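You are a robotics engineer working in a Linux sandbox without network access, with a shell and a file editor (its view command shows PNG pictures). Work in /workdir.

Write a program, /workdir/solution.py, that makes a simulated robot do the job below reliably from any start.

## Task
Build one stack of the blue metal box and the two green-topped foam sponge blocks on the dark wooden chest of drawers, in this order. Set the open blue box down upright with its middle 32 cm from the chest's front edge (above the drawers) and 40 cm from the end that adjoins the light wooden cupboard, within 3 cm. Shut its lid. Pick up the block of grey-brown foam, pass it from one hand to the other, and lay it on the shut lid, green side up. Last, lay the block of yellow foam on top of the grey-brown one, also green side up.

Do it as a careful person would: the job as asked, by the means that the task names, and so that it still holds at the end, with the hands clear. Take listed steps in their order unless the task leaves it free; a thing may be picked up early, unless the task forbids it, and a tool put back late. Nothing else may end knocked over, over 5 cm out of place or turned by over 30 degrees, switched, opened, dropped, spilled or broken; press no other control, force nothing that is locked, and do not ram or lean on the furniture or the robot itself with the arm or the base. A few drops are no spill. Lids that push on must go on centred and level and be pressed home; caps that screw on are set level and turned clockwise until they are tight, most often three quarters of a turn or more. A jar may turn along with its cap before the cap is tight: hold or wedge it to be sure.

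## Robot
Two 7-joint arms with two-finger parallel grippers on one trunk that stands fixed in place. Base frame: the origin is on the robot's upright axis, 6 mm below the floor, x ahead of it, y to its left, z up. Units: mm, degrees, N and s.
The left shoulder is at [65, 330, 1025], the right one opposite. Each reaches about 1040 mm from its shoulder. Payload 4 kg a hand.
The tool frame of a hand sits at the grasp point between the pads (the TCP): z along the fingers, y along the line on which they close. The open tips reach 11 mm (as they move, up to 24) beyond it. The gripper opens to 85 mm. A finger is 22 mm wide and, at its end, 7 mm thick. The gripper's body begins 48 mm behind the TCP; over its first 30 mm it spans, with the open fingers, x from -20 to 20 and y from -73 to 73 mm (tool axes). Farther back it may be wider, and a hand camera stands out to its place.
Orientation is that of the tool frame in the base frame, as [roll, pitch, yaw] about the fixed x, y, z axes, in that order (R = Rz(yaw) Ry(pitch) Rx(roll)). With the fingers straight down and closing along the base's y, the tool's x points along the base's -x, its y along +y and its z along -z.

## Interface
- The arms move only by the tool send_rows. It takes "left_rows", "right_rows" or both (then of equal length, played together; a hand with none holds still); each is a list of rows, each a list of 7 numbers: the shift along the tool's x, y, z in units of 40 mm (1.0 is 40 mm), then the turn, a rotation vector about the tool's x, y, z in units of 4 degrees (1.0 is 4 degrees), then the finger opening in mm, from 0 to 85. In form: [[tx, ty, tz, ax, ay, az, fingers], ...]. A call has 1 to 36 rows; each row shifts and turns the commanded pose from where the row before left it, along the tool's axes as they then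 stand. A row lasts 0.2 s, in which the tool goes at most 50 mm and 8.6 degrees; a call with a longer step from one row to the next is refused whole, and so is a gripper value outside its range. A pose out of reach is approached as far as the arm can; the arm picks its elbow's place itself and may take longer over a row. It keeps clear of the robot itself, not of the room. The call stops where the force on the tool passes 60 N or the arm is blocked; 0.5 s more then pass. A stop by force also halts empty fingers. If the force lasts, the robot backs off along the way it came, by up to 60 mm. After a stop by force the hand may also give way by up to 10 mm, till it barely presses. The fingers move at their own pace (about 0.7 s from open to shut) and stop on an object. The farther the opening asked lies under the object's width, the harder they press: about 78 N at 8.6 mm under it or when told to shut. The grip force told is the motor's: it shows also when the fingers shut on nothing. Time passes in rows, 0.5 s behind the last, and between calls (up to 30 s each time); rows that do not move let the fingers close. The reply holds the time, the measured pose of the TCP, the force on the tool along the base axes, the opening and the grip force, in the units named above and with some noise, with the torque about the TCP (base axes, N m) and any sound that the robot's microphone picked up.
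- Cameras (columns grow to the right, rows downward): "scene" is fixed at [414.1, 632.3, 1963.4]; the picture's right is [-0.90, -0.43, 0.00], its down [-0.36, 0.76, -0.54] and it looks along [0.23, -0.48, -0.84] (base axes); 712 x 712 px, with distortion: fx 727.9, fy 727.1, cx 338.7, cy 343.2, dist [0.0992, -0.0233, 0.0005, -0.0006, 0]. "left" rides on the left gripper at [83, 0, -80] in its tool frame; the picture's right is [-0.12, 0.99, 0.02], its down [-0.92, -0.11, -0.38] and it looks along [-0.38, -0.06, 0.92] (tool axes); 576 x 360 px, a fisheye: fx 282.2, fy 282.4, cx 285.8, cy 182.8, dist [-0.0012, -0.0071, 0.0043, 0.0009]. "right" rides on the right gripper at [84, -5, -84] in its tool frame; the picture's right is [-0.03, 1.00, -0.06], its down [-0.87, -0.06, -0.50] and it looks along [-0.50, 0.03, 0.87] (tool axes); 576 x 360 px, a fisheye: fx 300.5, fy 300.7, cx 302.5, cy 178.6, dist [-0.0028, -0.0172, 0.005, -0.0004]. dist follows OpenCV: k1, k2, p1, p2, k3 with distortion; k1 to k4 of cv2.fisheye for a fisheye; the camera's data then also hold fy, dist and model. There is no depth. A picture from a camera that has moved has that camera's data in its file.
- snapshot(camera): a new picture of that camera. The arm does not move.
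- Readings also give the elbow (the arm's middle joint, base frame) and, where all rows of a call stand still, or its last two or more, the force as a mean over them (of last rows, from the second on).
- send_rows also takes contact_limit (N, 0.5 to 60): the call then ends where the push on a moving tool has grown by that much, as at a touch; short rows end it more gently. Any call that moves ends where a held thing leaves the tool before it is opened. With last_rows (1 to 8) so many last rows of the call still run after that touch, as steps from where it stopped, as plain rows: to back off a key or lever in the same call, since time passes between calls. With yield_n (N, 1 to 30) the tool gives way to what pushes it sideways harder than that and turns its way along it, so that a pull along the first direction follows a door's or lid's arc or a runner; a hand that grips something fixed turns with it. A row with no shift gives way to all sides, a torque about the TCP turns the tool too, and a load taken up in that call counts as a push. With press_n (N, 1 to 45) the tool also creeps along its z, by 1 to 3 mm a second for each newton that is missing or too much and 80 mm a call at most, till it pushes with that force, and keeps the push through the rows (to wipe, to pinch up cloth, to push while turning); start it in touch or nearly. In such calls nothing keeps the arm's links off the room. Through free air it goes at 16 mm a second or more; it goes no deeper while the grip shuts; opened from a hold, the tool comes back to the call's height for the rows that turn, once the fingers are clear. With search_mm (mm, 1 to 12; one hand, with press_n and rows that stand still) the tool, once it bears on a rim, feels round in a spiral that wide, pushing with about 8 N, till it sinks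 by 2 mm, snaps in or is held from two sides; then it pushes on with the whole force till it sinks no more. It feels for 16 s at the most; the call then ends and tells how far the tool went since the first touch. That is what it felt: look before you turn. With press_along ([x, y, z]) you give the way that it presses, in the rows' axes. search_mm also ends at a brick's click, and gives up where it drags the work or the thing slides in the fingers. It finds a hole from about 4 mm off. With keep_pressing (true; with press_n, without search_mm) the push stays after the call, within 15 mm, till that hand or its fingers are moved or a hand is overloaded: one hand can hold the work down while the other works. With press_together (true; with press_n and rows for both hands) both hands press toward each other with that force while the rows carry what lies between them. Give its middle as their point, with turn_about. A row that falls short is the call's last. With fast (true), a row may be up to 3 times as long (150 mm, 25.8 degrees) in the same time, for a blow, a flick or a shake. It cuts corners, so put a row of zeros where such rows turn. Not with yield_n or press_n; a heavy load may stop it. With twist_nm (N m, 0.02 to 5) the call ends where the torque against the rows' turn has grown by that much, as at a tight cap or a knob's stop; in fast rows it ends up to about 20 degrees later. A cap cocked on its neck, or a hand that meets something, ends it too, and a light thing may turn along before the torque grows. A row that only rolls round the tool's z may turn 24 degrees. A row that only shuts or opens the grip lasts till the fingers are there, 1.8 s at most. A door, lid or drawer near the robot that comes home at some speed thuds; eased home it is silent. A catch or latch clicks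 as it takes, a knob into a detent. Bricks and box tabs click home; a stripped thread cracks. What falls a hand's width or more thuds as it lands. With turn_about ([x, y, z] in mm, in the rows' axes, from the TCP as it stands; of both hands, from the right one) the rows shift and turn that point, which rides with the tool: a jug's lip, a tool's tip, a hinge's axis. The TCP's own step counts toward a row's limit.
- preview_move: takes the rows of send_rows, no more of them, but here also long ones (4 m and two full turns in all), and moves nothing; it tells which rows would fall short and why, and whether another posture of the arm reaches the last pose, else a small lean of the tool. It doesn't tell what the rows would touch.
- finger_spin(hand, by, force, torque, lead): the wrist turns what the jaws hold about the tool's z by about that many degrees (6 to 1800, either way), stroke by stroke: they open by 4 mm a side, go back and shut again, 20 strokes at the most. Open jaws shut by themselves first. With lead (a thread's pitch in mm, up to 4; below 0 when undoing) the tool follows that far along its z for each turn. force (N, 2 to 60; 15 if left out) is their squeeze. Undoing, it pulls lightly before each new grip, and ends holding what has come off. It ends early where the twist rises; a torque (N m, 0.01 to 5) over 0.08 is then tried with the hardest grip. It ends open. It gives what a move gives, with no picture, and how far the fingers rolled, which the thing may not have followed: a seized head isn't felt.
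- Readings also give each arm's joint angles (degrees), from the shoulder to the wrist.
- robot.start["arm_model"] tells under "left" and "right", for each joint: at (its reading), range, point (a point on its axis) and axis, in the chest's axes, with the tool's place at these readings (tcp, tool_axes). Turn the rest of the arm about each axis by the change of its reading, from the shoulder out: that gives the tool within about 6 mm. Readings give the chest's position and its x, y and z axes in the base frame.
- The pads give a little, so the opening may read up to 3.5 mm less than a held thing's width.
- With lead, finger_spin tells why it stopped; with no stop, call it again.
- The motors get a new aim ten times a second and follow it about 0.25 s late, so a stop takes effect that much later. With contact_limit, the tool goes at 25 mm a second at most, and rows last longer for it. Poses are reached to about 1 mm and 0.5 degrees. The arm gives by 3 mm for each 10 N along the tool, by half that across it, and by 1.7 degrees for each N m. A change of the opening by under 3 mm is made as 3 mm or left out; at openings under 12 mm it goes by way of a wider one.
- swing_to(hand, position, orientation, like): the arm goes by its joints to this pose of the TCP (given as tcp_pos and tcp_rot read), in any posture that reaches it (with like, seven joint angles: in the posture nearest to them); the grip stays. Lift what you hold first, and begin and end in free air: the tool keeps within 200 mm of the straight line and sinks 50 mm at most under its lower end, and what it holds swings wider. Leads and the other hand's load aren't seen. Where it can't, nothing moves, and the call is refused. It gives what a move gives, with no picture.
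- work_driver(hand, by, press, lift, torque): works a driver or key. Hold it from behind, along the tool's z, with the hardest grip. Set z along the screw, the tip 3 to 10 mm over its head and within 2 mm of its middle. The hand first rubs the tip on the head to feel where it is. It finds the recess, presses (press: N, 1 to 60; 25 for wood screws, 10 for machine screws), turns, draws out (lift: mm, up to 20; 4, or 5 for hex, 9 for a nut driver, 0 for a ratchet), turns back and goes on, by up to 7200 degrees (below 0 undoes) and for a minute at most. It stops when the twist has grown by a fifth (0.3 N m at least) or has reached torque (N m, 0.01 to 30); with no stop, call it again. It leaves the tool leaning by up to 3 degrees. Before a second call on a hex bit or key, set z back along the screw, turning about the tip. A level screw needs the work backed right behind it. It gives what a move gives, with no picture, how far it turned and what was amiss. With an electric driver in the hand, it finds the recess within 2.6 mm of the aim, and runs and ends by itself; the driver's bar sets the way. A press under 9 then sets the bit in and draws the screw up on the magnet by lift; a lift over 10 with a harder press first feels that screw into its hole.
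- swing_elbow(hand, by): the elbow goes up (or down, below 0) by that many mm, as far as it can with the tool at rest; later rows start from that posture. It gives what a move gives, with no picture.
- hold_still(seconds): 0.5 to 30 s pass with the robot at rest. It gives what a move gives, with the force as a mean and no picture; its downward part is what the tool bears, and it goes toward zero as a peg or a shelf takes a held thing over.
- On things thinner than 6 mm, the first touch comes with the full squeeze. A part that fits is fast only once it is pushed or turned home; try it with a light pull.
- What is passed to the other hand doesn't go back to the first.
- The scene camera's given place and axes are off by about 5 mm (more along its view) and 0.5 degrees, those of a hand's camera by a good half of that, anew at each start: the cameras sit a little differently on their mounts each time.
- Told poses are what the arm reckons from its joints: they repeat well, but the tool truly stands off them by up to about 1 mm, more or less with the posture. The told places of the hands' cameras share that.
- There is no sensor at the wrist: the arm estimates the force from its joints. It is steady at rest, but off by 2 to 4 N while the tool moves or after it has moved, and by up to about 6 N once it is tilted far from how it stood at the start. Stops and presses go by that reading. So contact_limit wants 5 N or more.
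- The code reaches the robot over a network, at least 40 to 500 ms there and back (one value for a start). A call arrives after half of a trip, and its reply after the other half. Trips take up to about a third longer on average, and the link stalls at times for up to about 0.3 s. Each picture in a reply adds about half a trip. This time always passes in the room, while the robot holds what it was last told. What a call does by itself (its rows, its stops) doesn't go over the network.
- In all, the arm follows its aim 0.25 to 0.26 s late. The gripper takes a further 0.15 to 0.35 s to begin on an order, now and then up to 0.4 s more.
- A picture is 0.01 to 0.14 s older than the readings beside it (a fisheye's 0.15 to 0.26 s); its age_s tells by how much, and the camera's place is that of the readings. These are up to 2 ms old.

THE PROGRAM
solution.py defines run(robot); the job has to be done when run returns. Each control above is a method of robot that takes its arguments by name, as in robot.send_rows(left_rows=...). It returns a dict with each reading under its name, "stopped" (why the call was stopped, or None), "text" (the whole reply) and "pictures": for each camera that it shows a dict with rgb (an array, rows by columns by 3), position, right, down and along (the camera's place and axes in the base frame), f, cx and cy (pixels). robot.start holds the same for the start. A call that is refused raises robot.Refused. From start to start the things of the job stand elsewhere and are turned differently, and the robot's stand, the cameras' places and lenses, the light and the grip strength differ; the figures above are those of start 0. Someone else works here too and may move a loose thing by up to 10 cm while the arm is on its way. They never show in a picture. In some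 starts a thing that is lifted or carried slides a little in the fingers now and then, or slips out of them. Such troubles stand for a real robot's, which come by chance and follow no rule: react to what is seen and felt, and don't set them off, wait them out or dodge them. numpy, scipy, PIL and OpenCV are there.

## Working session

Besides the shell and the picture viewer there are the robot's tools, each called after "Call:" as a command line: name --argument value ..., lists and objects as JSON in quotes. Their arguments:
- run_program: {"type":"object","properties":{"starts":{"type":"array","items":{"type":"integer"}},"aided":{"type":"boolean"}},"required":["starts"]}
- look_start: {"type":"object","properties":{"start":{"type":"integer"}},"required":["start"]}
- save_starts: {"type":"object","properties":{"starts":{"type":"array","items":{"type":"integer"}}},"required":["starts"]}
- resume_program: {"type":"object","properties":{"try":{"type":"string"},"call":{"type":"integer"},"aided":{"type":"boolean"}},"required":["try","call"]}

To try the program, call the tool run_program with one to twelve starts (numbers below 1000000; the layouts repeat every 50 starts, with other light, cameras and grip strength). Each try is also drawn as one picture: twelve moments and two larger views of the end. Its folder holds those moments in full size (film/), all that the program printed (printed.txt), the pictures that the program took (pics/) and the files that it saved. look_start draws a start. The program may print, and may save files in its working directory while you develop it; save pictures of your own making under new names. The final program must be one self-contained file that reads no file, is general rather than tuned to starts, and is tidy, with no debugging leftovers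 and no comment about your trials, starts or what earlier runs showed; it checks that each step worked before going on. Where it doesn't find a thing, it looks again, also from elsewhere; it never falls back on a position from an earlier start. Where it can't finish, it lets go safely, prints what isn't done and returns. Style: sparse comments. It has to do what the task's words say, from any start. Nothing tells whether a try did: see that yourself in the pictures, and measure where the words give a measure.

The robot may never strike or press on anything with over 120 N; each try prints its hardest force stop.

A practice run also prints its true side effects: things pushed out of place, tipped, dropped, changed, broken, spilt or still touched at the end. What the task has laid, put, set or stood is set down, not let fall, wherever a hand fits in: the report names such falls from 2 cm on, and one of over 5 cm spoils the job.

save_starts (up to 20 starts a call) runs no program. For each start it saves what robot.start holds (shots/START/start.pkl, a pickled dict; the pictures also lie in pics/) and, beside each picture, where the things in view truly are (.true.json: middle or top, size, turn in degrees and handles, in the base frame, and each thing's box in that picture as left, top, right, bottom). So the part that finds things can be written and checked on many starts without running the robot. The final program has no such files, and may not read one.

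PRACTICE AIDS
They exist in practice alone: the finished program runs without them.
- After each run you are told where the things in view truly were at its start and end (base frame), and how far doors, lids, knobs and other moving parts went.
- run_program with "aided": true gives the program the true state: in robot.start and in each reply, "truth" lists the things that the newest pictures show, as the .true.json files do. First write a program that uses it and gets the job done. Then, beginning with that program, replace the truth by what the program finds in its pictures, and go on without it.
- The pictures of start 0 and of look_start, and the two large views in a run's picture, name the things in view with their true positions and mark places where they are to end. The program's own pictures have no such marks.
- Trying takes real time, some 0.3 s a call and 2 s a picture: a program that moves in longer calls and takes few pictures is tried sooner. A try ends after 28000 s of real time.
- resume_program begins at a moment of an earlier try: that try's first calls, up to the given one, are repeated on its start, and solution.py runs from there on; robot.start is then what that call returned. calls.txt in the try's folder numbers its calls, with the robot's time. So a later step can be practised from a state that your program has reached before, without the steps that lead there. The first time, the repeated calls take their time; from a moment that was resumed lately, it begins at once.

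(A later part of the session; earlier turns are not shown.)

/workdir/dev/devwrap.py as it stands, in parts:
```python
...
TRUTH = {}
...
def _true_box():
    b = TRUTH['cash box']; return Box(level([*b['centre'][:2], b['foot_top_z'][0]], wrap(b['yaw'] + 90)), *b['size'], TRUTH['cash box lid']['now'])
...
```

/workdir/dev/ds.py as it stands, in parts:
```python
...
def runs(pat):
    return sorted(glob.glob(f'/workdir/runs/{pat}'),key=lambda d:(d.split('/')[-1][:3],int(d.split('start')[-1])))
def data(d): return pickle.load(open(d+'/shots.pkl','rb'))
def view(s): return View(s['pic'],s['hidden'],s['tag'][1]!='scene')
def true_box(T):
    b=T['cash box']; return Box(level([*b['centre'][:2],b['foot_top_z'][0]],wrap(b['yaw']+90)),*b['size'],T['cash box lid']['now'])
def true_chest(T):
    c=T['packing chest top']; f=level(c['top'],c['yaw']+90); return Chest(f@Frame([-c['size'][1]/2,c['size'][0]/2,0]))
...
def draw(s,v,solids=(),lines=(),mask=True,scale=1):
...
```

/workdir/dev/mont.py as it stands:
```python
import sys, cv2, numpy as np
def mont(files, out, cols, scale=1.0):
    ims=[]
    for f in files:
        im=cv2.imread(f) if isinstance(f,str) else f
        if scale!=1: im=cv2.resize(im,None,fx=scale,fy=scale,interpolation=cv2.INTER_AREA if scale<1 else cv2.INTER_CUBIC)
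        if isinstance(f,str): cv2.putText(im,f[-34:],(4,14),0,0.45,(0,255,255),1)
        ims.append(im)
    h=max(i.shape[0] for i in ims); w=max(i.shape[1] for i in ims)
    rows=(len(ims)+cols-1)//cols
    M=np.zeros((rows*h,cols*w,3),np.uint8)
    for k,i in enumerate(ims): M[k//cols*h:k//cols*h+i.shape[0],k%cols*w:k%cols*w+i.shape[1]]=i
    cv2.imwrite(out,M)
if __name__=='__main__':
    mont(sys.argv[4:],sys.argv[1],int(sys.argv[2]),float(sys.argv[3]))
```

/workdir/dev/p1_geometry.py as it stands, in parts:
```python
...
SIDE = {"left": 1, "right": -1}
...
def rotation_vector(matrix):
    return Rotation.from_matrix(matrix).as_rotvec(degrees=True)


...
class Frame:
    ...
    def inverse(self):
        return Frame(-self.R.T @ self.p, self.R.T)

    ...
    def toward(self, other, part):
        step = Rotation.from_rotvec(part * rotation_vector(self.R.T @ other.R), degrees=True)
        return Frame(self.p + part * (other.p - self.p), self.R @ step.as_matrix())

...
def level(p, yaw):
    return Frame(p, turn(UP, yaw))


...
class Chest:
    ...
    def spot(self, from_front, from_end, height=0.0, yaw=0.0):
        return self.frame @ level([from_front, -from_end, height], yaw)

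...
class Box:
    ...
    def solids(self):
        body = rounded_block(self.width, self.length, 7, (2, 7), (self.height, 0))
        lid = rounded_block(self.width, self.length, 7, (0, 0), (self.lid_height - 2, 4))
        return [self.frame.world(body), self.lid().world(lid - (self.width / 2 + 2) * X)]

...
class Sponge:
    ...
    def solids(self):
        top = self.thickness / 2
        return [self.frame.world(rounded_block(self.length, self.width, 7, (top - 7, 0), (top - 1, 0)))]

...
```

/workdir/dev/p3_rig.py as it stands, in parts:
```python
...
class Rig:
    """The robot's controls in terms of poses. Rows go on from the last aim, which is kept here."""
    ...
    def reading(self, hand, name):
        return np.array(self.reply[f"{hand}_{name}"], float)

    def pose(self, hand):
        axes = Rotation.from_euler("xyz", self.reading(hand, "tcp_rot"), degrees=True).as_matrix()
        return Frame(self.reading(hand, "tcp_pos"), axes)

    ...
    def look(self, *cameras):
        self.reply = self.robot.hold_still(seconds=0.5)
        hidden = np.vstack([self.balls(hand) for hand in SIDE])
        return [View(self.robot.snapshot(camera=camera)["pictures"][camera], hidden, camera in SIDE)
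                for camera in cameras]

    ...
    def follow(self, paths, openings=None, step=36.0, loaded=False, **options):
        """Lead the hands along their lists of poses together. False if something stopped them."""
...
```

```bash
cd /workdir; cut -c1-200 runs/010_start1/log.txt | grep -v "pic (\|fingers<survey\|withdraw<" | sed 's/ t[0-9]* / /; s/send_ //'
```

```text
box 0.8388226218028604 106.90413353612347
[7] look_down<measure_chest  | l [ 582.9  335.3 1145. ] F[-3  1  0] w85.1 g0.1 q[ 66  -6  63 111  15  24 -12] | r [ 573.1 -130.5 1142.6] F[1 0 0] w85.1 g0.0 q[ 36   8   4  94  29  46 -47]
[11] look_down<measure_chest  | l [ 516.7  335.7 1159.7] F[-2  2  0] w85.1 g0.0 q[ 50  14  68  80 -16  81  16] | r [ 506.1 -129.  1166.3] F[1 0 0] w85.1 g0.0 q[ 27  20   2  60   2  93 -25]
box 0.9048594141936018 107.338375667264
sponge [  83.  -348.5   22.1] 0.616033622761913 6
sponge [  45.7 -562.3   24.6] 0.14347266387766308 6
survey: box err 250.8 angle 107.3 left 4 | goal [-2.1  9.3 -0.8] box [-1.1 -0.3 -0.7] true off [-99.6 240.2] lid 105.0 g [0 3 8] y [ 1 -2  5]
[15] fingers<place_box  | l [ 516.7  335.6 1159.8] F[-1  2  1] w44.4 g0.0 q[ 50  14  68  79 -17  81  16] | r [ 506.1 -129.1 1166.2] F[0 0 0] w44.4 g0.1 q[ 27  20   2  60   2  93 -25]
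[16] swing approach<place_box  | l [ 591.   282.7 1141.3] F[-1  3 -1] w44.4 g0.1 q[ 14   5   1  98  21  41 -43]
[17] swing approach<place_box  | r [ 602.1   40.2 1141.4] F[ 2 -1  0] w44.4 g0.0 q[ 41  19   2  83  20  36 -38]
[19] approach<place_box  | l [687.  287.2 959.2] F[-2  3  1] w44.4 g0.0 q[ 17  28  11 103  31  13 -56] | r [757.6  46.7 958.5] F[1 0 0] w44.4 g0.1 q[ 30  45   0  73  18  17 -32]
hover 0.9471062618595826 [1.3 0.5 0.2] -0.1287753272664922
[23] place_box<work  | l [711.7 296.  934.4] F[ 0  2 -1] w44.4 g0.0 q[ 15  32  11 100  31  11 -55] | r [781.4  54.1 934.6] F[ 1 -1 -1] w44.4 g0.1 q[ 29  50  -1  68  18  19 -31]
[24] place_box<work  | l [721.2 297.1 893.3] F[-2  4  1] w44.4 g0.2 q[ 17  37  14 101  30   4 -57] | r [791.7  57.7 893.3] F[2 0 1] w44.4 g0.0 q[ 30  54   1  67  18  14 -32]
[25] fingers<place_box  | l [721.4 296.7 893.7] F[-1  2  4] w2.9 g81.2 q[ 17  37  15 101  30   4 -57] | r [791.5  59.  893.8] F[1 0 0] w2.9 g80.7 q[ 30  54   1  67  18  14 -32]
[26] place_box<work  | l [721.2 295.1 910.5] F[ 0 -1 -4] w2.9 g80.8 q[ 15  36  12  99  30   8 -55] | r [790.8  57.4 909.5] F[ -2   0 -10] w2.9 g81.5 q[ 29  53  -1  66  17  17 -30]
[27] place_box<work  | l [860.7  67.7 910.4] F[-2  1 -6] w3.3 g81.8 q[ 20  57  -6  52  28  34 -45] | r [ 872.5 -179.6  911.3] F[ 0  4 -5] w2.9 g81.6 q[  8  52  -6  67  19  16 -26]
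[28] place_box<work  | l [861.3  67.6 894.1] F[ 0 -1  0] w3.3 g81.4 q[ 20  58  -5  54  29  32 -46] | r [ 872.8 -179.8  894.6] F[-1  1 -7] w2.9 g81.7 q[  8  54  -5  68  19  14 -26]
[29] fingers<place_box  | l [861.1  67.4 894.3] F[-1  3  0] w44.0 g0.1 q[ 20  58  -4  54  29  30 -47] | r [ 873.3 -180.8  893. ] F[ 1 -1  0] w44.0 g0.0 q[  8  54  -5  68  19  14 -26]
[30] place_box<work  | l [826.4  68.7 959.1] F[-2  2 -1] w44.0 g0.0 q[ 21  50  -5  60  28  35 -46] | r [ 837.4 -182.   958.2] F[1 0 0] w44.0 g0.0 q[  8  45  -6  74  18  17 -26]
box 0.9123563218390804 111.6554299079917
sponge [  83.3 -345.4   18.5] 0.6536277071944281 2
sponge [  42.5 -566.3   19.6] 0.1509804980991845 2
survey: box err 3.5 angle 111.7 left 3 | goal [-2.1  9.3 -0.8] box [-3.7 -0.2 -0.6] true off [-0.7  6.7] lid 105.0 g [-3 -1  3] y [1 1 2]
[39] fingers<lower_lid  | r [ 386.3 -292.7 1233.2] F[ 2 -1  0] w30.4 g0.1 q[ 14 -30   0 110  10  53 -14]
[40] swing approach<lower_lid  | r [ 610.5 -134.6 1141.2] F[2 1 0] w30.4 g0.2 q[ 34  14  -2 126 -47 -48 -61]
[42] approach<lower_lid  | r [ 896.5 -122.8 1079.4] F[1 0 0] w30.4 g0.1 q[ 22  47   4  78 -36 -28 -63]
lid hover 0.8263888888888888 [-1.9 -0.5 -0.4] -6.665185663714155
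[46] lower_lid<shut_lid  | r [ 954.1 -118.8 1070.5] F[ 0 -1  0] w30.4 g0.1 q[ 22  54   8  63 -42 -20 -59]
[47] lower_lid<shut_lid  | r [ 978.6 -117.7 1065.5] F[-2 -2 -1] w30.4 g0.2 q[ 22  58  11  56 -47 -16 -56]
[48] lower_lid<shut_lid STOP stopped in row 9 (right hand): the force on the tool changed by as much as was asked; the commanded pose now lies on the row's line, as far along as the tool go
felt [-0.2 -0.5  2.4]
[49] lower_lid<shut_lid  | r [ 856.6 -124.1 1052.6] F[ 2 -3  8] w30.8 g4.3 q[ 20  49  -2  90 -25 -50 -73]
[50] lower_lid<shut_lid  | r [ 862.4 -122.5 1063.7] F[ 1 -2 -2] w30.4 g1.4 q[ 20  48  -1  88 -27 -46 -71]
[51] fingers<lower_lid  | r [ 861.9 -122.4 1063.9] F[ 0 -2  0] w66.4 g0.3 q[ 20  48  -1  88 -27 -46 -71]
[52] lower_lid<shut_lid  | r [ 854.7 -125.2 1086.9] F[ 4 -1 -8] w66.4 g2.2 q[ 21  44  -1  89 -29 -42 -68]
[53] lower_lid<shut_lid  | r [ 768.1 -125.8  964.6] F[1 1 0] w66.4 g0.9 q[ 30  38  12  94 -66 -12 -41]
[54] lower_lid<shut_lid  heard: click | r [ 744.4 -128.7  956.5] F[ 2 -1 -2] w66.4 g0.1 q[ 27  37   5  99 -59 -17 -47]
[55] press_lid<shut_lid  | r [ 787.  -126.5  992.1] F[ 0 -1  2] w66.4 g0.0 q[ 47  43  43  90 -81   8 -37]
[56] press_lid<shut_lid  | r [ 785.3 -126.8  969.7] F[ 0 -1  4] w66.9 g0.4 q[ 32  40  17  91 -76  -8 -33]
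lid gap -7.202334248077591
[57] press_lid<shut_lid  | r [ 788.4 -126.7 1000.4] F[ 1  1 -1] w66.4 g0.0 q[  28   37   10   88 -102  -11   -3]
Setback: the lid isn't felt at its shut height
box 0.9608761987794245 0.3108587723505223
sponge [  83.2 -345.4   18.6] 0.6445502699541876 2
sponge [  42.5 -565.8   19.8] 0.14967407222049986 2
survey: box err 5.0 angle 0.3 left 3 | goal [-2.1  9.3 -0.8] box [ 1.6  2.3 -0.8] true off [-7.8  4.1] lid -0.0 g [-3  0  3] y [1 1 2]
[64] press_lid<shut_lid  | l [782.9   6.3 992.7] F[-4  1  0] w85.1 g0.1 q[  48   46   27   75   34   18 -156]
[65] press_lid<shut_lid STOP stopped in row 11 (left hand): the force on the tool changed by as much as was asked; the commanded pose now lies on the row's line, as far along as the tool go
lid gap 1.709906013401337
[66] press_lid<shut_lid  | l [ 782.9    6.4 1000.9] F[-3  2 -2] w85.1 g0.0 q[  50   46   30   75   30   18 -152]
box 0.9698852077884337 0.42533108665657865
sponge [  82.9 -345.3   18.6] 0.657820993470635 2
sponge [  42.4 -566.2   19.9] 0.14494154204982157 2
survey: box err 5.0 angle 0.4 left 2 | goal [-2.1  9.3 -0.8] box [ 2.6  1.4 -0.8] true off [-7.8  4.1] lid -0.0 g [-3 -1  3] y [1 1 2]
options 16 [np.float64(0.51), np.float64(0.52), np.float64(0.56), np.float64(0.56), np.float64(0.85)]
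[73] swing approach<fetch  | r [ 529.4 -243.3 1140.7] F[ 0 -2 -2] w85.1 g0.0 q[  69   17   80   86  -24   73 -157]
[75] approach<fetch  | r [ 530.3 -243.8 1019.6] F[0 0 0] w85.1 g0.2 q[  65   22   74  104  -33   54 -148]
hover 1.0 [-3.   0.2  0.3] 0.8970696528193015
[78] fetch<lay_grey  | r [ 540.1 -239.9  927.4] F[0 0 1] w85.1 g0.1 q[  54   29   62  112  -47   42 -136]
[79] fetch<lay_grey  | r [ 543.5 -239.1  883.3] F[ 1 -1 -1] w85.1 g0.1 q[  49   33   55  115  -55   36 -130]
[80] fingers<fetch  | r [ 543.6 -239.8  885. ] F[0 0 3] w43.1 g6.9 q[  49   33   55  115  -55   36 -130]
[81] carry<fetch  | r [ 592.5 -171.2  938.2] F[ 0 -2  1] w43.1 g5.0 q[ 23  40  32  78 -42  74 -70]
[82] lay_grey<work  | r [ 592.5 -169.4  923.8] F[ 0 -2  0] w43.1 g4.6 q[ 23  40  32  80 -42  72 -69]
[83] swing approach<lay_grey  | l [ 585.5  -28.1 1141. ] F[-2 -1 -2] w85.1 g0.1 q[ 10  31   0  75 -64  71  99]
[85] approach<lay_grey  | l [ 585.7  -28.4 1008.2] F[-1 -1 -3] w85.1 g0.0 q[  8  40  -2  86 -70  63 118]
offered 0.9601706970128023 [ 7.4  1.2 -8.5] [-0.8 -2.6  1.2]
[89] lay_grey<work  | l [588.3 -75.2 949.8] F[-1  1 -1] w85.1 g0.0 q[ 12  46  -4  86 -74  56 123]
[90] lay_grey<work  | l [ 590.2 -122.7  924.1] F[ 0  0 -2] w85.1 g0.1 q[ 17  50  -5  83 -77  52 124]
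[91] fingers<lay_grey  | l [ 590.7 -122.5  923.4] F[-1  0 -2] w42.0 g2.9 q[ 17  50  -5  83 -77  52 123]
[92] fingers<lay_grey  | r [ 592.3 -169.3  923.6] F[ 2 -1  1] w84.7 g0.0 q[ 24  40  32  80 -42  72 -69]
[93] lay_grey<work  | r [ 598.  -302.8 1099. ] F[ 1  0 -2] w84.7 g0.1 q[  8  36  35  54 -38 102 -70]
[96] carry<lay_grey  | l [790.5 -59.5 988.6] F[-6  1  0] w42.0 g3.9 q[  57   54   38   69 -150  -18  109]
[99] set_down<lay_grey  | l [789.7 -60.  972.2] F[-3  3  4] w42.5 g4.9 q[  58   56   38   70 -146  -16  104]
[100] fingers<set_down  | l [789.6 -60.1 974.4] F[-2  4 -1] w80.3 g0.1 q[  58   56   38   70 -146  -16  104]
[101] set_down<lay_grey  | l [ 775.9  -59.4 1013.7] F[-2  2 -1] w80.3 g0.0 q[  57   50   33   69 -144  -22  107]
box 0.7079987550575786 0.2510621411793817
sponge [ 295.7 -401.6  103.2] 0.10417537679575117 2
sponge [  82.9 -345.4   18.6] 0.6553301824819846 2
survey: box err 5.1 angle 0.3 left 1 | goal [-2.1  9.3 -0.8] box [ 2.   1.7 -0.9] true off [-7.8  4.1] lid -0.0 g [2 0 0] y [1 1 2]
options 43 [np.float64(0.11), np.float64(0.11), np.float64(0.15), np.float64(0.16), np.float64(0.17)]
[108] swing approach<fetch  | r [ 579.6  -45.5 1141.3] F[-1 -2  0] w84.7 g0.0 q[ 18  22  -1  70 -21  67  46]
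[110] approach<fetch  | r [ 580.   -45.4 1014.4] F[0 1 0] w84.7 g0.1 q[ 15  25  -5  88 -25  46  55]
hover 1.0 [-0.5 -0.9  1.6] 0.4397772064593881
[113] fetch<lay_yellow  | r [589.3 -27.4 925.7] F[ 1 -1  0] w84.7 g0.0 q[ 15  33  -8  93 -27  33  60]
[114] fetch<lay_yellow  | r [591.9 -24.8 880.1] F[ 0 -1  0] w84.7 g0.2 q[ 14  38 -10  95 -28  27  63]
[115] fingers<fetch  | r [592.2 -25.3 883.9] F[ 1 -2  2] w44.9 g6.6 q[ 14  37 -10  95 -28  27  62]
[116] carry<fetch  | r [ 800.9  -59.6 1029. ] F[ 1 -1 -1] w44.9 g5.4 q[ 33  53  31  36 -16  66 -17]
[119] set_down<lay_yellow  | r [ 801.   -58.1 1002.8] F[ 1 -1  4] w44.9 g6.1 q[ 34  53  31  41 -16  61 -16]
[120] fingers<set_down  | r [ 801.   -58.5 1001.2] F[2 0 0] w80.1 g0.1 q[ 34  53  31  42 -16  60 -16]
[121] set_down<lay_yellow  | r [ 794.2  -60.4 1053.3] F[ 1 -1 -2] w80.1 g0.1 q[ 33  52  31  35 -16  68 -17]
box 0.7028515240904621 0.47919828885598403
sponge [ 304.4 -402.4  134.1] 0.6449179712938012 2
survey: box err 6.2 angle 0.5 left 0 | goal [-2.1  9.3 -0.8] box [ 0.8  1.5 -0.8] true off [-7.8  4.1] lid -0.0 g [14  0 -1] y [ 9 -1 -2]
Done: the stack stands at its place.
```

View /workdir/runs/010_start1/film.png

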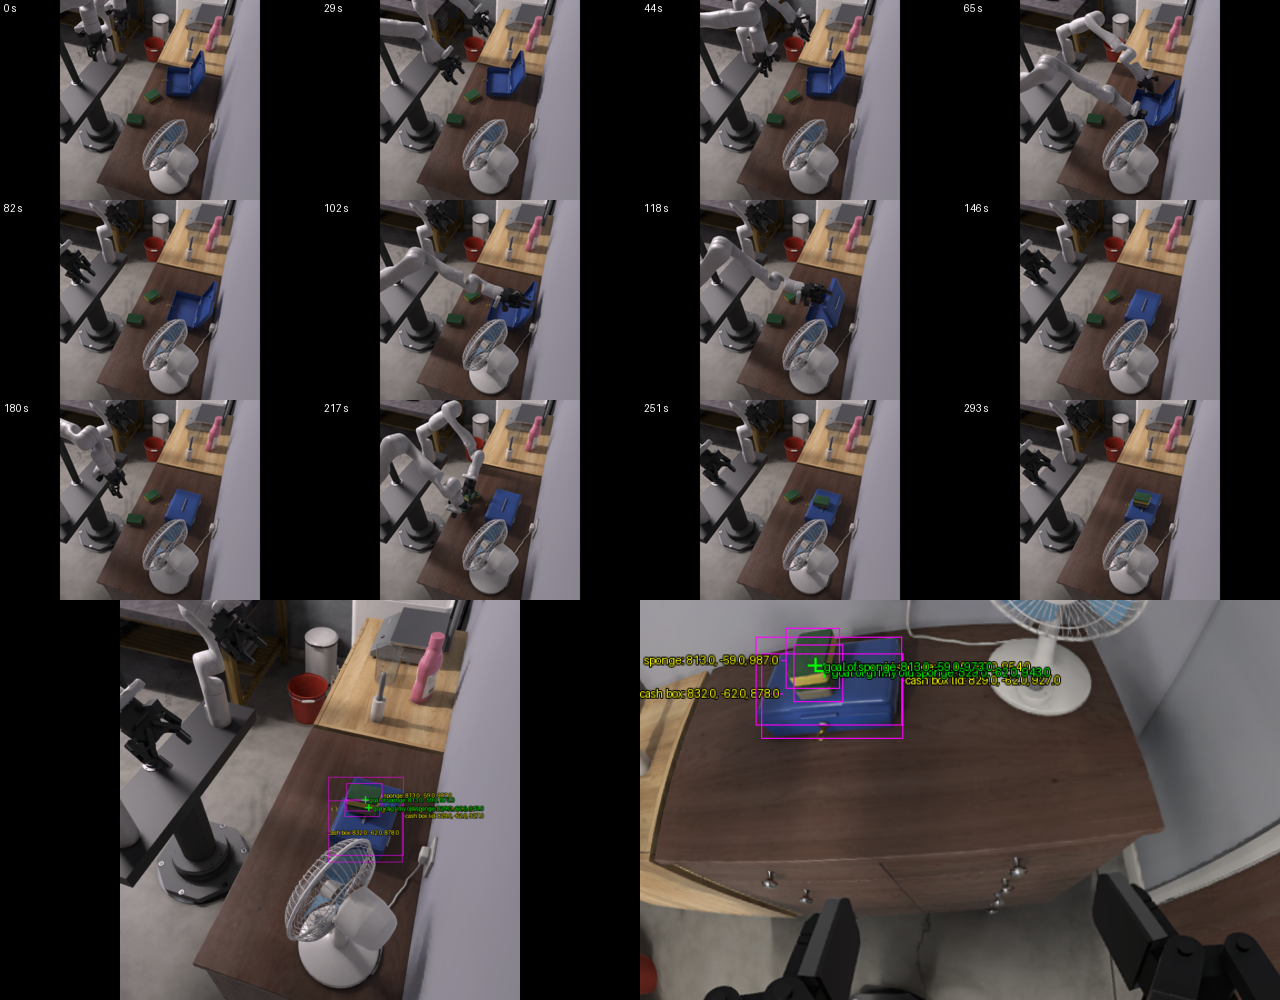

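```bash
cd /workdir && cat > dev/log.sh <<'E'
# usage: log.sh dir [grep pattern]
grep -v "pic (\|fingers<survey" /workdir/runs/$1/log.txt | sed 's/ t[0-9]* / /; s/send_ //; s/: the force on the tool changed by as much as was asked; the commanded pose now lies on the row.s line, as far along as the tool got/ touch/; s/np.float64//g; s/  */ /g' | cut -c1-210
E
sh dev/log.sh 010_start3 | grep -v "^sponge\|^box\|swing withdraw" | sed -n '3,200p' | grep -v "place_box"
```

```text
survey: box err 251.1 angle 106.8 left 4 | goal [-3.9 1.4 6.8] box [-6.5 -0.7 6.8] true off [-69.5 241.8] lid 105.0 g [-3 2 8] y [ 0 -4 10]
hover 0.9175778354336546 [ 7. -0.6 -0.8] -0.00383468716388613
Setback: the right hand didn't get to its aim
[30] withdraw<survey | l [ 661.3 132. 1142.1] F[0 2 1] w43.9 g0.0 q[ 60 21 48 84 -1 39 -30]
[32] withdraw<survey | r [ 685.9 -103.8 1160.3] F[0 0 1] w43.9 g0.0 q[ 12 20 -15 79 21 39 -32]
survey: box err 8.3 angle 110.7 left 3 | goal [-3.9 1.4 6.8] box [-11.6 -1.6 6.9] true off [-0.4 0.6] lid 105.0 g [-5 -1 8] y [-4 -8 9]
[38] fingers<lower_lid | l [ 418.8 218.9 1258.8] F[0 2 0] w29.7 g0.0 q[ 48 -18 -1 103 44 68 -63]
[39] swing approach<lower_lid | l [ 663.2 87.6 1159.8] F[0 1 2] w29.7 g0.0 q[ 39 21 0 110 -61 -48 -49]
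[41] approach<lower_lid | l [ 930.9 121.7 1091.8] F[1 1 2] w29.7 g0.1 q[ 23 51 5 67 -55 -25 -47]
lid hover 0.8413461538461539 [8.9 2.8 0.9] -5.151688961437088
[45] lower_lid<shut_lid | l [ 990.9 122. 1079.8] F[0 2 2] w29.7 g0.0 q[ 22 60 9 49 -72 -18 -31]
[46] lower_lid<shut_lid | l [1014.7 124.2 1076.5] F[1 2 1] w29.7 g0.1 q[ 20 64 7 40 -84 -17 -16]
[47] lower_lid<shut_lid STOP stopped in row 11 (left hand) touch | l [1012.9 122.4 1065.5] F[2 1 2] w30.0 g0.6 q[ 21 65 9 42 -79 -17 -24]
felt [ 0.6 -0.3 1.7]
[48] lower_lid<shut_lid | l [ 899.7 108. 1057.8] F[-1 2 6] w30.4 g3.2 q[ 24 54 2 77 -36 -43 -65]
[49] lower_lid<shut_lid | l [ 907.5 108.6 1076. ] F[-1 1 -1] w30.0 g0.6 q[ 24 52 3 74 -41 -39 -61]
[50] fingers<lower_lid | l [ 907.2 108.5 1075.9] F[0 2 1] w66.0 g0.4 q[ 24 52 2 74 -41 -39 -60]
[51] lower_lid<shut_lid | l [ 899.8 106. 1098.8] F[ 0 4 -4] w66.3 g1.6 q[ 26 50 4 74 -49 -36 -53]
[52] lower_lid<shut_lid | l [816.6 95.5 978. ] F[ 0 2 -1] w66.0 g0.7 q[ 25 46 -4 75 -104 -31 -3]
[53] lower_lid<shut_lid | l [795.4 93.5 971.9] F[ 1 1 -2] w66.0 g0.3 q[ 28 44 -3 80 -101 -31 -9]
[54] press_lid<shut_lid heard: click | l [ 836.2 98.1 1008.6] F[0 2 1] w66.0 g0.1 q[ 23 46 -8 69 -110 -35 6]
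[55] press_lid<shut_lid | l [836.1 98.3 987. ] F[-2 3 5] w66.3 g0.1 q[ 24 48 -6 71 -106 -32 2]
lid gap -5.42734087125973
[56] press_lid<shut_lid | l [ 837.1 99.1 1013.7] F[0 2 0] w66.0 g0.0 q[ 22 46 -10 68 -111 -36 8]
[57] withdraw<survey | l [ 663.6 77.4 1159.7] F[0 0 1] w66.0 g0.1 q[ 29 22 -15 83 -118 -51 10]
survey: box err 22.9 angle 0.3 left 3 | goal [-3.9 1.4 6.8] box [-10. -0.9 6.9] true off [-16.7 -0.5] lid -0.0 g [-4 -1 8] y [-4 -8 9]
hover 0.7533738191632928 [11. -1.5 -0.4] -0.1478600458550101
Setback: a move was stopped: stopped in row 3 (right hand) touch
[73] withdraw<survey | l [ 658. 121.5 1156.4] F[1 2 0] w44.6 g0.1 q[ 33 18 2 83 37 45 -66]
[75] withdraw<survey | r [ 687.9 -103.7 1158.5] F[ 0 -1 1] w44.6 g0.0 q[15 18 -4 82 -2 33 -6]
survey: box err 5.4 angle 0.8 left 2 | goal [-3.9 1.4 6.8] box [-6.9 0.7 6.8] true off [-2.5 -0.2] lid -0.0 g [-4 -1 8] y [-4 -9 9]
options 23 [(0.17), (0.17), (0.19), (0.2), (0.23)]
[81] swing approach<fetch | r [ 652.5 -168.7 1159.5] F[0 0 1] w85.1 g0.1 q[ 17 32 20 47 -25 88 -136]
[83] approach<fetch | r [ 652.8 -169.6 1036.1] F[-1 0 0] w85.1 g0.0 q[ 20 32 21 70 -27 68 -128]
hover 1.0 [ 2. 0.3 -0.4] 1.3043234046268593
[86] fetch<lay_grey | r [ 665. -157.6 941.8] F[-1 0 1] w85.1 g0.0 q[ 20 38 19 77 -30 55 -124]
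[87] fetch<lay_grey | r [ 665.2 -156.4 897.8] F[0 0 2] w85.1 g0.1 q[ 20 41 17 80 -32 49 -121]
[88] fingers<fetch | r [ 666.8 -156.9 901.1] F[-3 -1 4] w45.2 g6.3 q[ 20 40 17 80 -32 49 -120]
[89] carry<fetch | r [658.2 -30.7 958. ] F[-1 -1 1] w44.9 g4.5 q[ 20 51 6 46 -25 80 -96]
[90] lay_grey<work | r [657.9 -30.4 941.7] F[-1 0 2] w44.9 g4.6 q[ 20 52 6 48 -25 78 -94]
[91] swing approach<lay_grey | l [ 640.1 111.4 1160.1] F[3 1 0] w85.1 g0.1 q[-17 37 -24 65 -47 75 92]
[93] approach<lay_grey | l [ 639.3 110.5 1026.1] F[5 1 0] w85.1 g0.0 q[-18 44 -24 79 -50 63 109]
offered 0.8754899938106045 [ 5.7 2.5 -11.9] [ 0.2 -2.4 -3.5]
[97] lay_grey<work | l [645.8 64.3 969.6] F[ 4 3 -1] w85.1 g0.1 q[-14 49 -25 81 -52 55 113]
[98] lay_grey<work | l [651.9 15.8 941.8] F[6 2 0] w85.1 g0.0 q[-10 53 -27 80 -53 49 114]
[99] fingers<lay_grey | l [651.9 17.2 942.1] F[5 3 0] w41.6 g2.3 q[-10 53 -27 80 -53 49 114]
[100] fingers<lay_grey | r [658. -30.1 941.5] F[0 0 0] w84.8 g0.0 q[ 20 52 6 48 -25 78 -94]
[101] lay_grey<work | r [ 673.1 -162.4 1116.6] F[-2 -2 1] w84.8 g0.0 q[ 5 58 -46 3 23 117 -101]
[102] withdraw<lay_grey | r [ 673. -162.5 1116.9] F[-2 -2 1] w84.8 g0.0 q[ 5 58 -46 3 23 117 -101]
[104] carry<lay_grey | l [ 851.6 31.3 1000.3] F[-1 1 2] w41.6 g2.3 q[ 47 58 33 54 -150 -35 107]
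[107] set_down<lay_grey | l [852.1 30.7 988.7] F[0 2 6] w41.9 g3.2 q[ 48 60 34 55 -149 -34 105]
[108] fingers<set_down | l [852. 30.6 984.9] F[-2 1 1] w79.9 g0.1 q[ 48 60 34 55 -149 -33 104]
[109] set_down<lay_grey | l [ 838.9 26.5 1029.7] F[0 1 0] w79.9 g0.0 q[ 48 56 32 54 -149 -37 109]
[110] withdraw<survey | l [ 673.8 4.4 1158.9] F[0 2 1] w79.9 g0.1 q[ 68 35 38 72 -143 -48 105]
survey: box err 5.8 angle 1.2 left 1 | goal [-3.9 1.4 6.8] box [-7.3 0.5 6.8] true off [-2.5 -0.2] lid -0.0 g [-6 -4 4] y [-4 -8 9]
options 18 [(0.06), (0.11), (0.22), (0.22), (0.25)]
[116] swing_to approach<fetch REFUSED it found no way there; nothing moved
Setback: it found no way there; nothing moved
Not done: the yellow sponge isn't laid on the grey-brown one.
```

```bash
cd /workdir && sh dev/log.sh 010_start3 | grep "place_box" | sed -n '4,13p;16,22p'; grep -n "" runs/010_start3/calls.txt | tail -3 | cut -c1-330; python3 - <<'E'
import sys; sys.path.insert(0,'/workdir/dev')
from ds import *
ims=[]
for d in runs('010_*'):
    D=data(d)
    print([ (s['tag'][0],s['tag'][1][0]) for s in D['shots']])
    for s in D['shots'][4:8]+D['shots'][10:12]:
        v=view(s); c=true_chest(s['truth'])
        ims.append(draw(s,v,true_box(s['truth']).solids(),[(c.spot(0,0).p,c.spot(0,60).p),(c.spot(0,0).p,c.spot(60,0).p)],mask=False))
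mont(ims,'view/m1.png',3,0.9)
print(D['start'].keys())
E
```

```text
[19] approach<place_box | l [785. 390.2 974.2] F[1 2 1] w44.6 g0.1 q[-12 36 -6 87 -18 13 17] | r [783.2 152.1 976.3] F[0 0 1] w44.6 g0.0 q[ 42 59 3 40 28 44 -53]
[23] place_box<work | l [814.5 392.5 952.9] F[0 2 1] w44.6 g0.0 q[-11 41 -5 82 -18 12 17] | r [812.8 153.2 950.5] F[-1 0 0] w44.6 g0.0 q[ 40 65 2 31 26 46 -50]
[24] place_box<work | l [824.4 392.6 909.2] F[0 2 1] w44.6 g0.1 q[-12 46 -8 82 -18 8 18] | r [822.6 153.5 910.4] F[1 0 1] w44.6 g0.0 q[ 40 69 3 30 26 43 -51]
[25] fingers<place_box | l [824.1 395. 908.9] F[0 3 0] w2.6 g33.8 q[-12 46 -8 82 -18 8 18] | r [822.5 153.6 910.5] F[ 0 -1 1] w2.6 g33.2 q[ 40 69 3 30 26 43 -51]
[26] place_box<work | l [824.5 394.5 929.9] F[ 0 4 -6] w2.6 g33.8 q[-11 44 -6 81 -17 11 17] | r [822.8 153.2 930. ] F[ 2 -2 -5] w2.6 g33.8 q[ 39 68 2 27 26 46 -49]
[27] place_box<work | l [917. 166.8 934.2] F[-2 7 2] w2.6 g33.5 q[ 24 60 27 50 -18 30 -17] | r [923.2 -77.5 911.6] F[ 2 -3 -5] w2.6 g33.6 q[ 13 65 -13 39 23 33 -24]
[28] place_box<work | l [917.8 166.1 933.5] F[-6 7 15] w2.6 g33.3 q[ 24 59 27 52 -18 27 -17] | r [924.7 -78.6 910.5] F[-2 -3 -1] w2.6 g33.7 q[ 13 65 -12 41 23 31 -25]
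[29] fingers<place_box | l [916.3 164.5 909.5] F[1 2 0] w43.9 g0.0 q[ 24 61 26 51 -18 27 -17] | r [924.9 -74.5 911.1] F[-1 0 1] w43.9 g0.1 q[ 14 65 -12 40 23 31 -25]
[63] fingers<place_box | l [ 418.5 218.8 1258.6] F[0 0 0] w43.9 g0.1 q[ 46 -18 -2 103 44 67 -63] | r [ 482.6 -215.8 1257.6] F[0 0 0] w44.6 g0.0 q[ 24 -18 -1 107 24 39 -29]
[64] swing approach<place_box | l [ 658.5 129.3 1160. ] F[1 1 0] w43.9 g0.1 q[ 31 18 1 80 36 49 -63]
[71] place_box<work | l [874.8 155.1 965.3] F[-5 0 12] w45.2 g3.2 q[ 19 52 0 58 36 32 -59] | r [912.6 -76.7 965.8] F[-5 -1 12] w45.2 g1.9 q[13 59 -5 43 -3 32 -1]
[72] place_box<work STOP stopped in row 3 (right hand) touch | l [880.1 151.3 964.2] F[-2 3 4] w45.2 g0.4 q[ 18 52 0 58 35 30 -60] | r [914.6 -71.6 965.3] F[-2 0 3] w45.2 g0.4 q[13 59 -5 43 -3 31 0]
113:113 274.3 s hold_still
114:114 274.6 s snapshot
115:115 275.1 s snapshot
[(5, 'l'), (6, 'r'), (9, 'l'), (10, 'r'), (13, 'l'), (14, 'r'), (21, 'l'), (22, 'r'), (37, 'l'), (38, 'r'), (44, 'r'), (45, 'l'), (62, 'l'), (63, 'r'), (71, 'l'), (72, 'r'), (77, 'r'), (87, 'l'), (88, 'r'), (98, 'l'), (106, 'l'), (107, 'r'), (112, 'r'), (118, 'r'), (126, 'l'), (127, 'r')]
[(5, 'l'), (6, 'r'), (9, 'l'), (10, 'r'), (13, 'l'), (14, 'r'), (21, 'l'), (22, 'r'), (36, 'l'), (37, 'r'), (43, 'l'), (44, 'r'), (61, 'l'), (62, 'r'), (69, 'l'), (70, 'r'), (79, 'l'), (80, 'r'), (85, 'r'), (95, 'l'), (96, 'r'), (106, 'l'), (114, 'l'), (115, 'r')]
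dict_keys(['stopped', 'text', 'time', 'left_tcp_pos', 'left_tcp_rot', 'left_force', 'left_ft_torque', 'left_grip_width', 'left_gripper_force', 'left_joint angles', 'left_elbow', 'right_tcp_pos', 'right_tcp_rot', 'right_force', 'right_ft_torque', 'right_grip_width', 'right_gripper_force', 'right_joint angles', 'right_elbow', 'chest position', 'chest axes', 'truth', 'pictures', 'arm_model'])
```

View /workdir/view/m1.png

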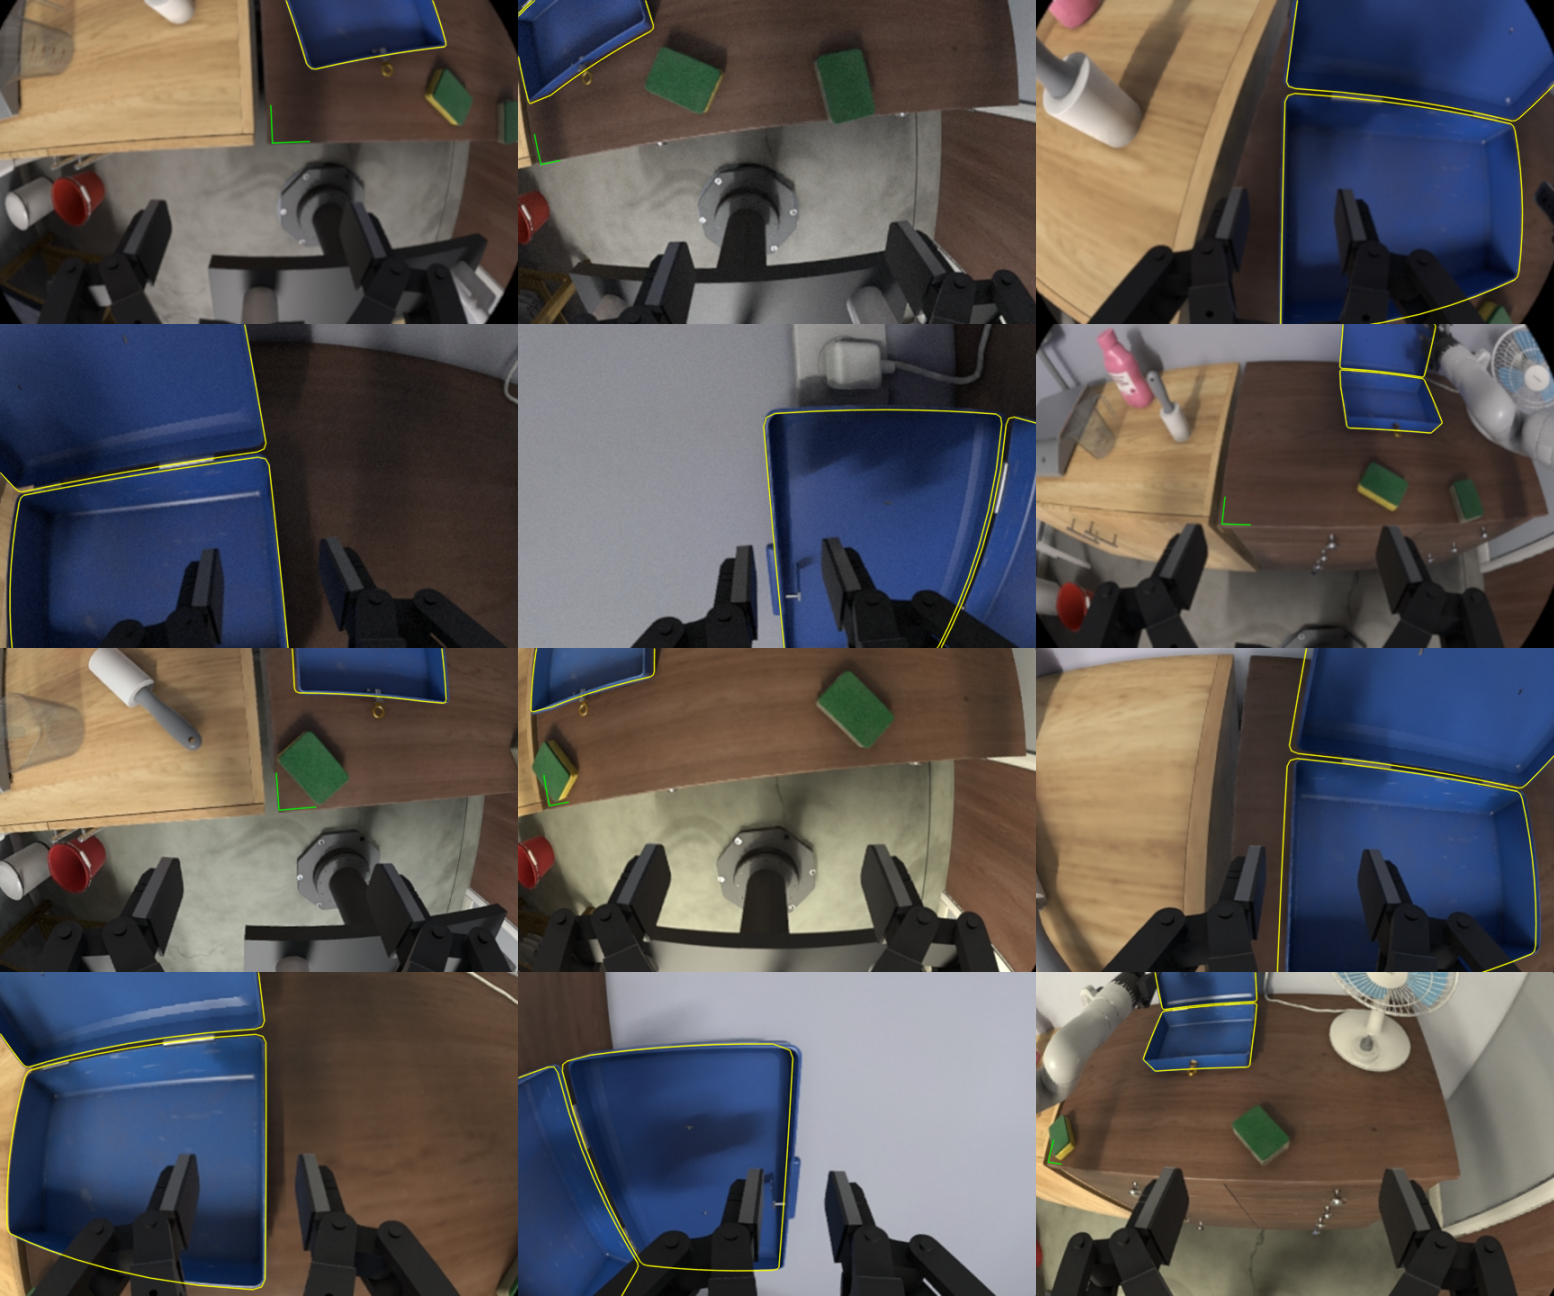

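```bash
cd /workdir && sed -n '25,29p' runs/010_start3/calls.txt | cut -c1-200; ls runs/010_start3/film; cat > dev/e6.py <<'E'
def run(robot):
    robot.start['pictures']={h:robot._r.snapshot(camera=h)['pictures'][h] for h in SIDE}
    rig = Rig(robot); rig.opening=dict(left=0,right=0)
    b=_true_box() if 'cash box' in TRUTH else None
    rig.look('scene'); b=_true_box(); print(TRUTH['cash box'])
    start=level([806,273,863],4); goal=level([903,41,863],7)
    grips={h:start.inverse()@rig.pose(h) for h in SIDE}
    for part in (0.25,0.5,0.75,1):
        f=start.toward(goal,part)
        rig.follow({h:[f@g] for h,g in grips.items()},step=14,loaded=True)
        print([ (rig.pose(h).p-rig.aim[h].p, rotation_vector(rig.pose(h).R@rig.aim[h].R.T), rig.reading(h,'ft_torque')) for h in SIDE])
        rig.look('left'); print({k:v for k,v in TRUTH['cash box'].items() if k in ('centre','yaw','tilt','foot_top_z')})
    rig.look('scene','right'); print(rig.reply['text'][:900]); print(rig.reply.keys())
E
cat dev/p1_geometry.py dev/p2_vision.py dev/p3_rig.py dev/e6.py dev/devwrap.py > solution.py
```

```text
25 64.1 s send_rows
26 65.7 s send_rows
27 70.2 s send_rows
28 72.2 s send_rows
29 75.0 s send_rows
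00_0s.png
01_30s.png
02_41s.png
03_62s.png
04_85s.png
05_101s.png
06_125s.png
07_144s.png
08_172s.png
09_208s.png
10_234s.png
11_278s.png
```

Call:
resume_program --try "010_start3" --call 26 --aided true

```text
start 3: the program ran to its end; ended at 86 s after 19 calls; force stops 0; side effects: cash box is still touched; picture: runs/011_start3/film.png
truly, at the start (base frame, mm): cash box middle [806.0, 273.0, 889.0], turned -86.0 degrees; packing chest top top [848.0, -40.0, 863.0], turned -83.0 degrees; cash box lid middle [934.0, 283.0, 996.0], turned to 105.0 degrees (shut 0.0, open 105.0); grimy old sponge middle [683.0, -139.0, 879.0]; sponge middle [610.0, 359.0, 879.0]
truly, at the end (base frame, mm): cash box middle [904.0, 39.0, 891.0], turned -83.0 degrees; cash box lid middle [1033.0, 54.0, 995.0], turned to 105.0 degrees (shut 0.0, open 105.0); grimy old sponge middle [683.0, -139.0, 879.0]; sponge middle [610.0, 359.0, 879.0]; cash box lock middle [826.0, 34.0, 898.0], turned to -0.0 degrees (shut 0.0, open 90.0); small brass cash box key middle [804.0, 28.0, 899.0], turned 7.0 degrees; desk fan cord middle [1071.0, -192.0, 881.0]; desk fan plug middle [1103.0, -80.0, 1003.0], turned -83.0 degrees; desk fan speed dial middle [912.0, -330.0, 907.0], turned to 0.0 degrees (shut 0.0, open 120.0); top left packing chest drawer middle [752.0, 185.0, 735.0], slid to 0.0 (shut 0.0, open 413.0); desk fan middle [975.0, -351.0, 1052.0], turned -108.0 degrees; top right packing chest drawer middle [808.0, -280.0, 735.0], slid to 0.0 (shut 0.0, open 413.0); desk fan vanes middle [938.0, -339.0, 1113.0], turned to 0.0 degrees (shut 0.0, open 180.0); second right packing chest drawer middle [808.0, -280.0, 557.0], slid to 0.0 (shut 0.0, open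 413.0)
truly, parts that move: cash box lid turns from 0 (shut) to 105 (open) degrees: 105 at the start, 105 to 105 on the way, 105 at the end; cash box lock turns from 0 (shut) to 90 (open) degrees: -0 at the start, -0 to -0 on the way, -0 at the end; desk fan vanes turns from 0 (shut) to 180 (open) degrees: 0 at the start, 0 to 0 on the way, 0 at the end; top left packing chest drawer slides from 0 (shut) to 413 (open) mm: 0 at the start, 0 to 0 on the way, 0 at the end; second left packing chest drawer slides from 0 (shut) to 413 (open) mm: 0 at the start, 0 to 0 on the way, 0 at the end; top right packing chest drawer slides from 0 (shut) to 413 (open) mm: 0 at the start, 0 to 0 on the way, 0 at the end; desk fan speed dial turns from 0 (shut) to 120 (open) degrees: 0 at the start, 0 to 0 on the way, 0 at the end; second right packing chest drawer slides from 0 (shut) to 413 (open) mm: 0 at the start, 0 to 0 on the way, 0 at the end
```

```bash
cd /workdir && sh dev/log.sh 011_start3 | grep -v "^left\|^right\|^chest"; tail -1 runs/011_start3/log.txt
```

```text
{'name': 'cash box', 'centre': [807.0, 272.0, 909.0], 'size': [246.0, 165.0, 53.0], 'yaw': -86.0, 'tilt': 1, 'foot_top_z': [881.0, 937.0]}
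[3] run<run | l [847.9 336. 928.8] F[-1 5 -7] w2.6 g33.8 q[ 1 46 4 76 -18 13 9] | r [848.3 94.8 927.6] F[ 1 -2 -4] w2.6 g33.2 q[ 33 65 -2 36 28 39 -47]
[(array([ 0.7, -0.4, -0.1]), array([0.3, 0.2, 0. ]), array([ 0. , 0.1, -0.2])), (array([-0. , -0.5, -1. ]), array([ 0.2, -0.1, -0.1]), array([ 0.3, 0. , -0.2]))]
{'centre': [831.0, 214.0, 908.0], 'yaw': -85.0, 'tilt': 1, 'foot_top_z': [880.0, 937.0]}
[6] run<run | l [871.7 277.4 934.9] F[0 4 0] w7.3 g0.8 q[ 12 49 14 70 -18 17 0] | r [873.4 35.8 911.1] F[ 3 -2 -3] w2.6 g34.1 q[ 27 64 -4 41 27 35 -42]
[(array([ 1.9, -1.2, 6. ]), array([ 0.1, -0.3, 0.5]), array([-0.1, -0.2, -0.2])), (array([ -0.7, -1.8, -17.5]), array([-0.4, 0.2, -0.6]), array([ 0.6, -0.4, -0.3]))]
{'centre': [855.0, 155.0, 891.0], 'yaw': -85.0, 'tilt': 1, 'foot_top_z': [863.0, 920.0]}
[9] run<run | l [894.3 221.9 934.6] F[-2 6 1] w2.6 g33.8 q[ 19 54 21 62 -18 22 -9] | r [899. -22.4 911.6] F[ 1 -3 -5] w2.6 g33.2 q[ 20 64 -9 41 25 33 -33]
[(array([1.8, 1.1, 5.7]), array([ 0.1, -0.5, 0.2]), array([-0. , 0.1, -0.2])), (array([ -0.9, -2.2, -17. ]), array([-0.2, 0.7, -0.2]), array([ 0.4, -0.2, -0.4]))]
{'centre': [879.0, 97.0, 891.0], 'yaw': -84.0, 'tilt': 1, 'foot_top_z': [863.0, 920.0]}
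[12] run<run | l [917.2 165. 934.3] F[-1 6 2] w2.6 g34.1 q[ 25 60 28 50 -18 30 -18] | r [925.1 -79.2 911.7] F[ 1 -2 -4] w2.6 g33.5 q[ 13 65 -13 39 23 33 -24]
[(array([2.1, 2. , 5.4]), array([ 0.2, -0.6, 0.4]), array([ 0.2, -0.2, -0.1])), (array([ -0.7, -1.3, -16.9]), array([-0.1, 0.6, -0.2]), array([ 0.2, -0. , -0.3]))]
{'centre': [904.0, 40.0, 891.0], 'yaw': -83.0, 'tilt': 1, 'foot_top_z': [863.0, 919.0]}
time: 84.6
dict_keys(['stopped', 'text', 'time', 'left_tcp_pos', 'left_tcp_rot', 'left_force', 'left_mean force', 'left_ft_torque', 'left_grip_width', 'left_gripper_force', 'left_joint angles', 'left_elbow', 'right_tcp_po
dict_keys(['stopped', 'text', 'time', 'left_tcp_pos', 'left_tcp_rot', 'left_force', 'left_mean force', 'left_ft_torque', 'left_grip_width', 'left_gripper_force', 'left_joint angles', 'left_elbow', 'right_tcp_pos', 'right_tcp_rot', 'right_force', 'right_mean force', 'right_ft_torque', 'right_grip_width', 'right_gripper_force', 'right_joint angles', 'right_elbow', 'chest position', 'chest axes', 'truth', 'pictures'])
```

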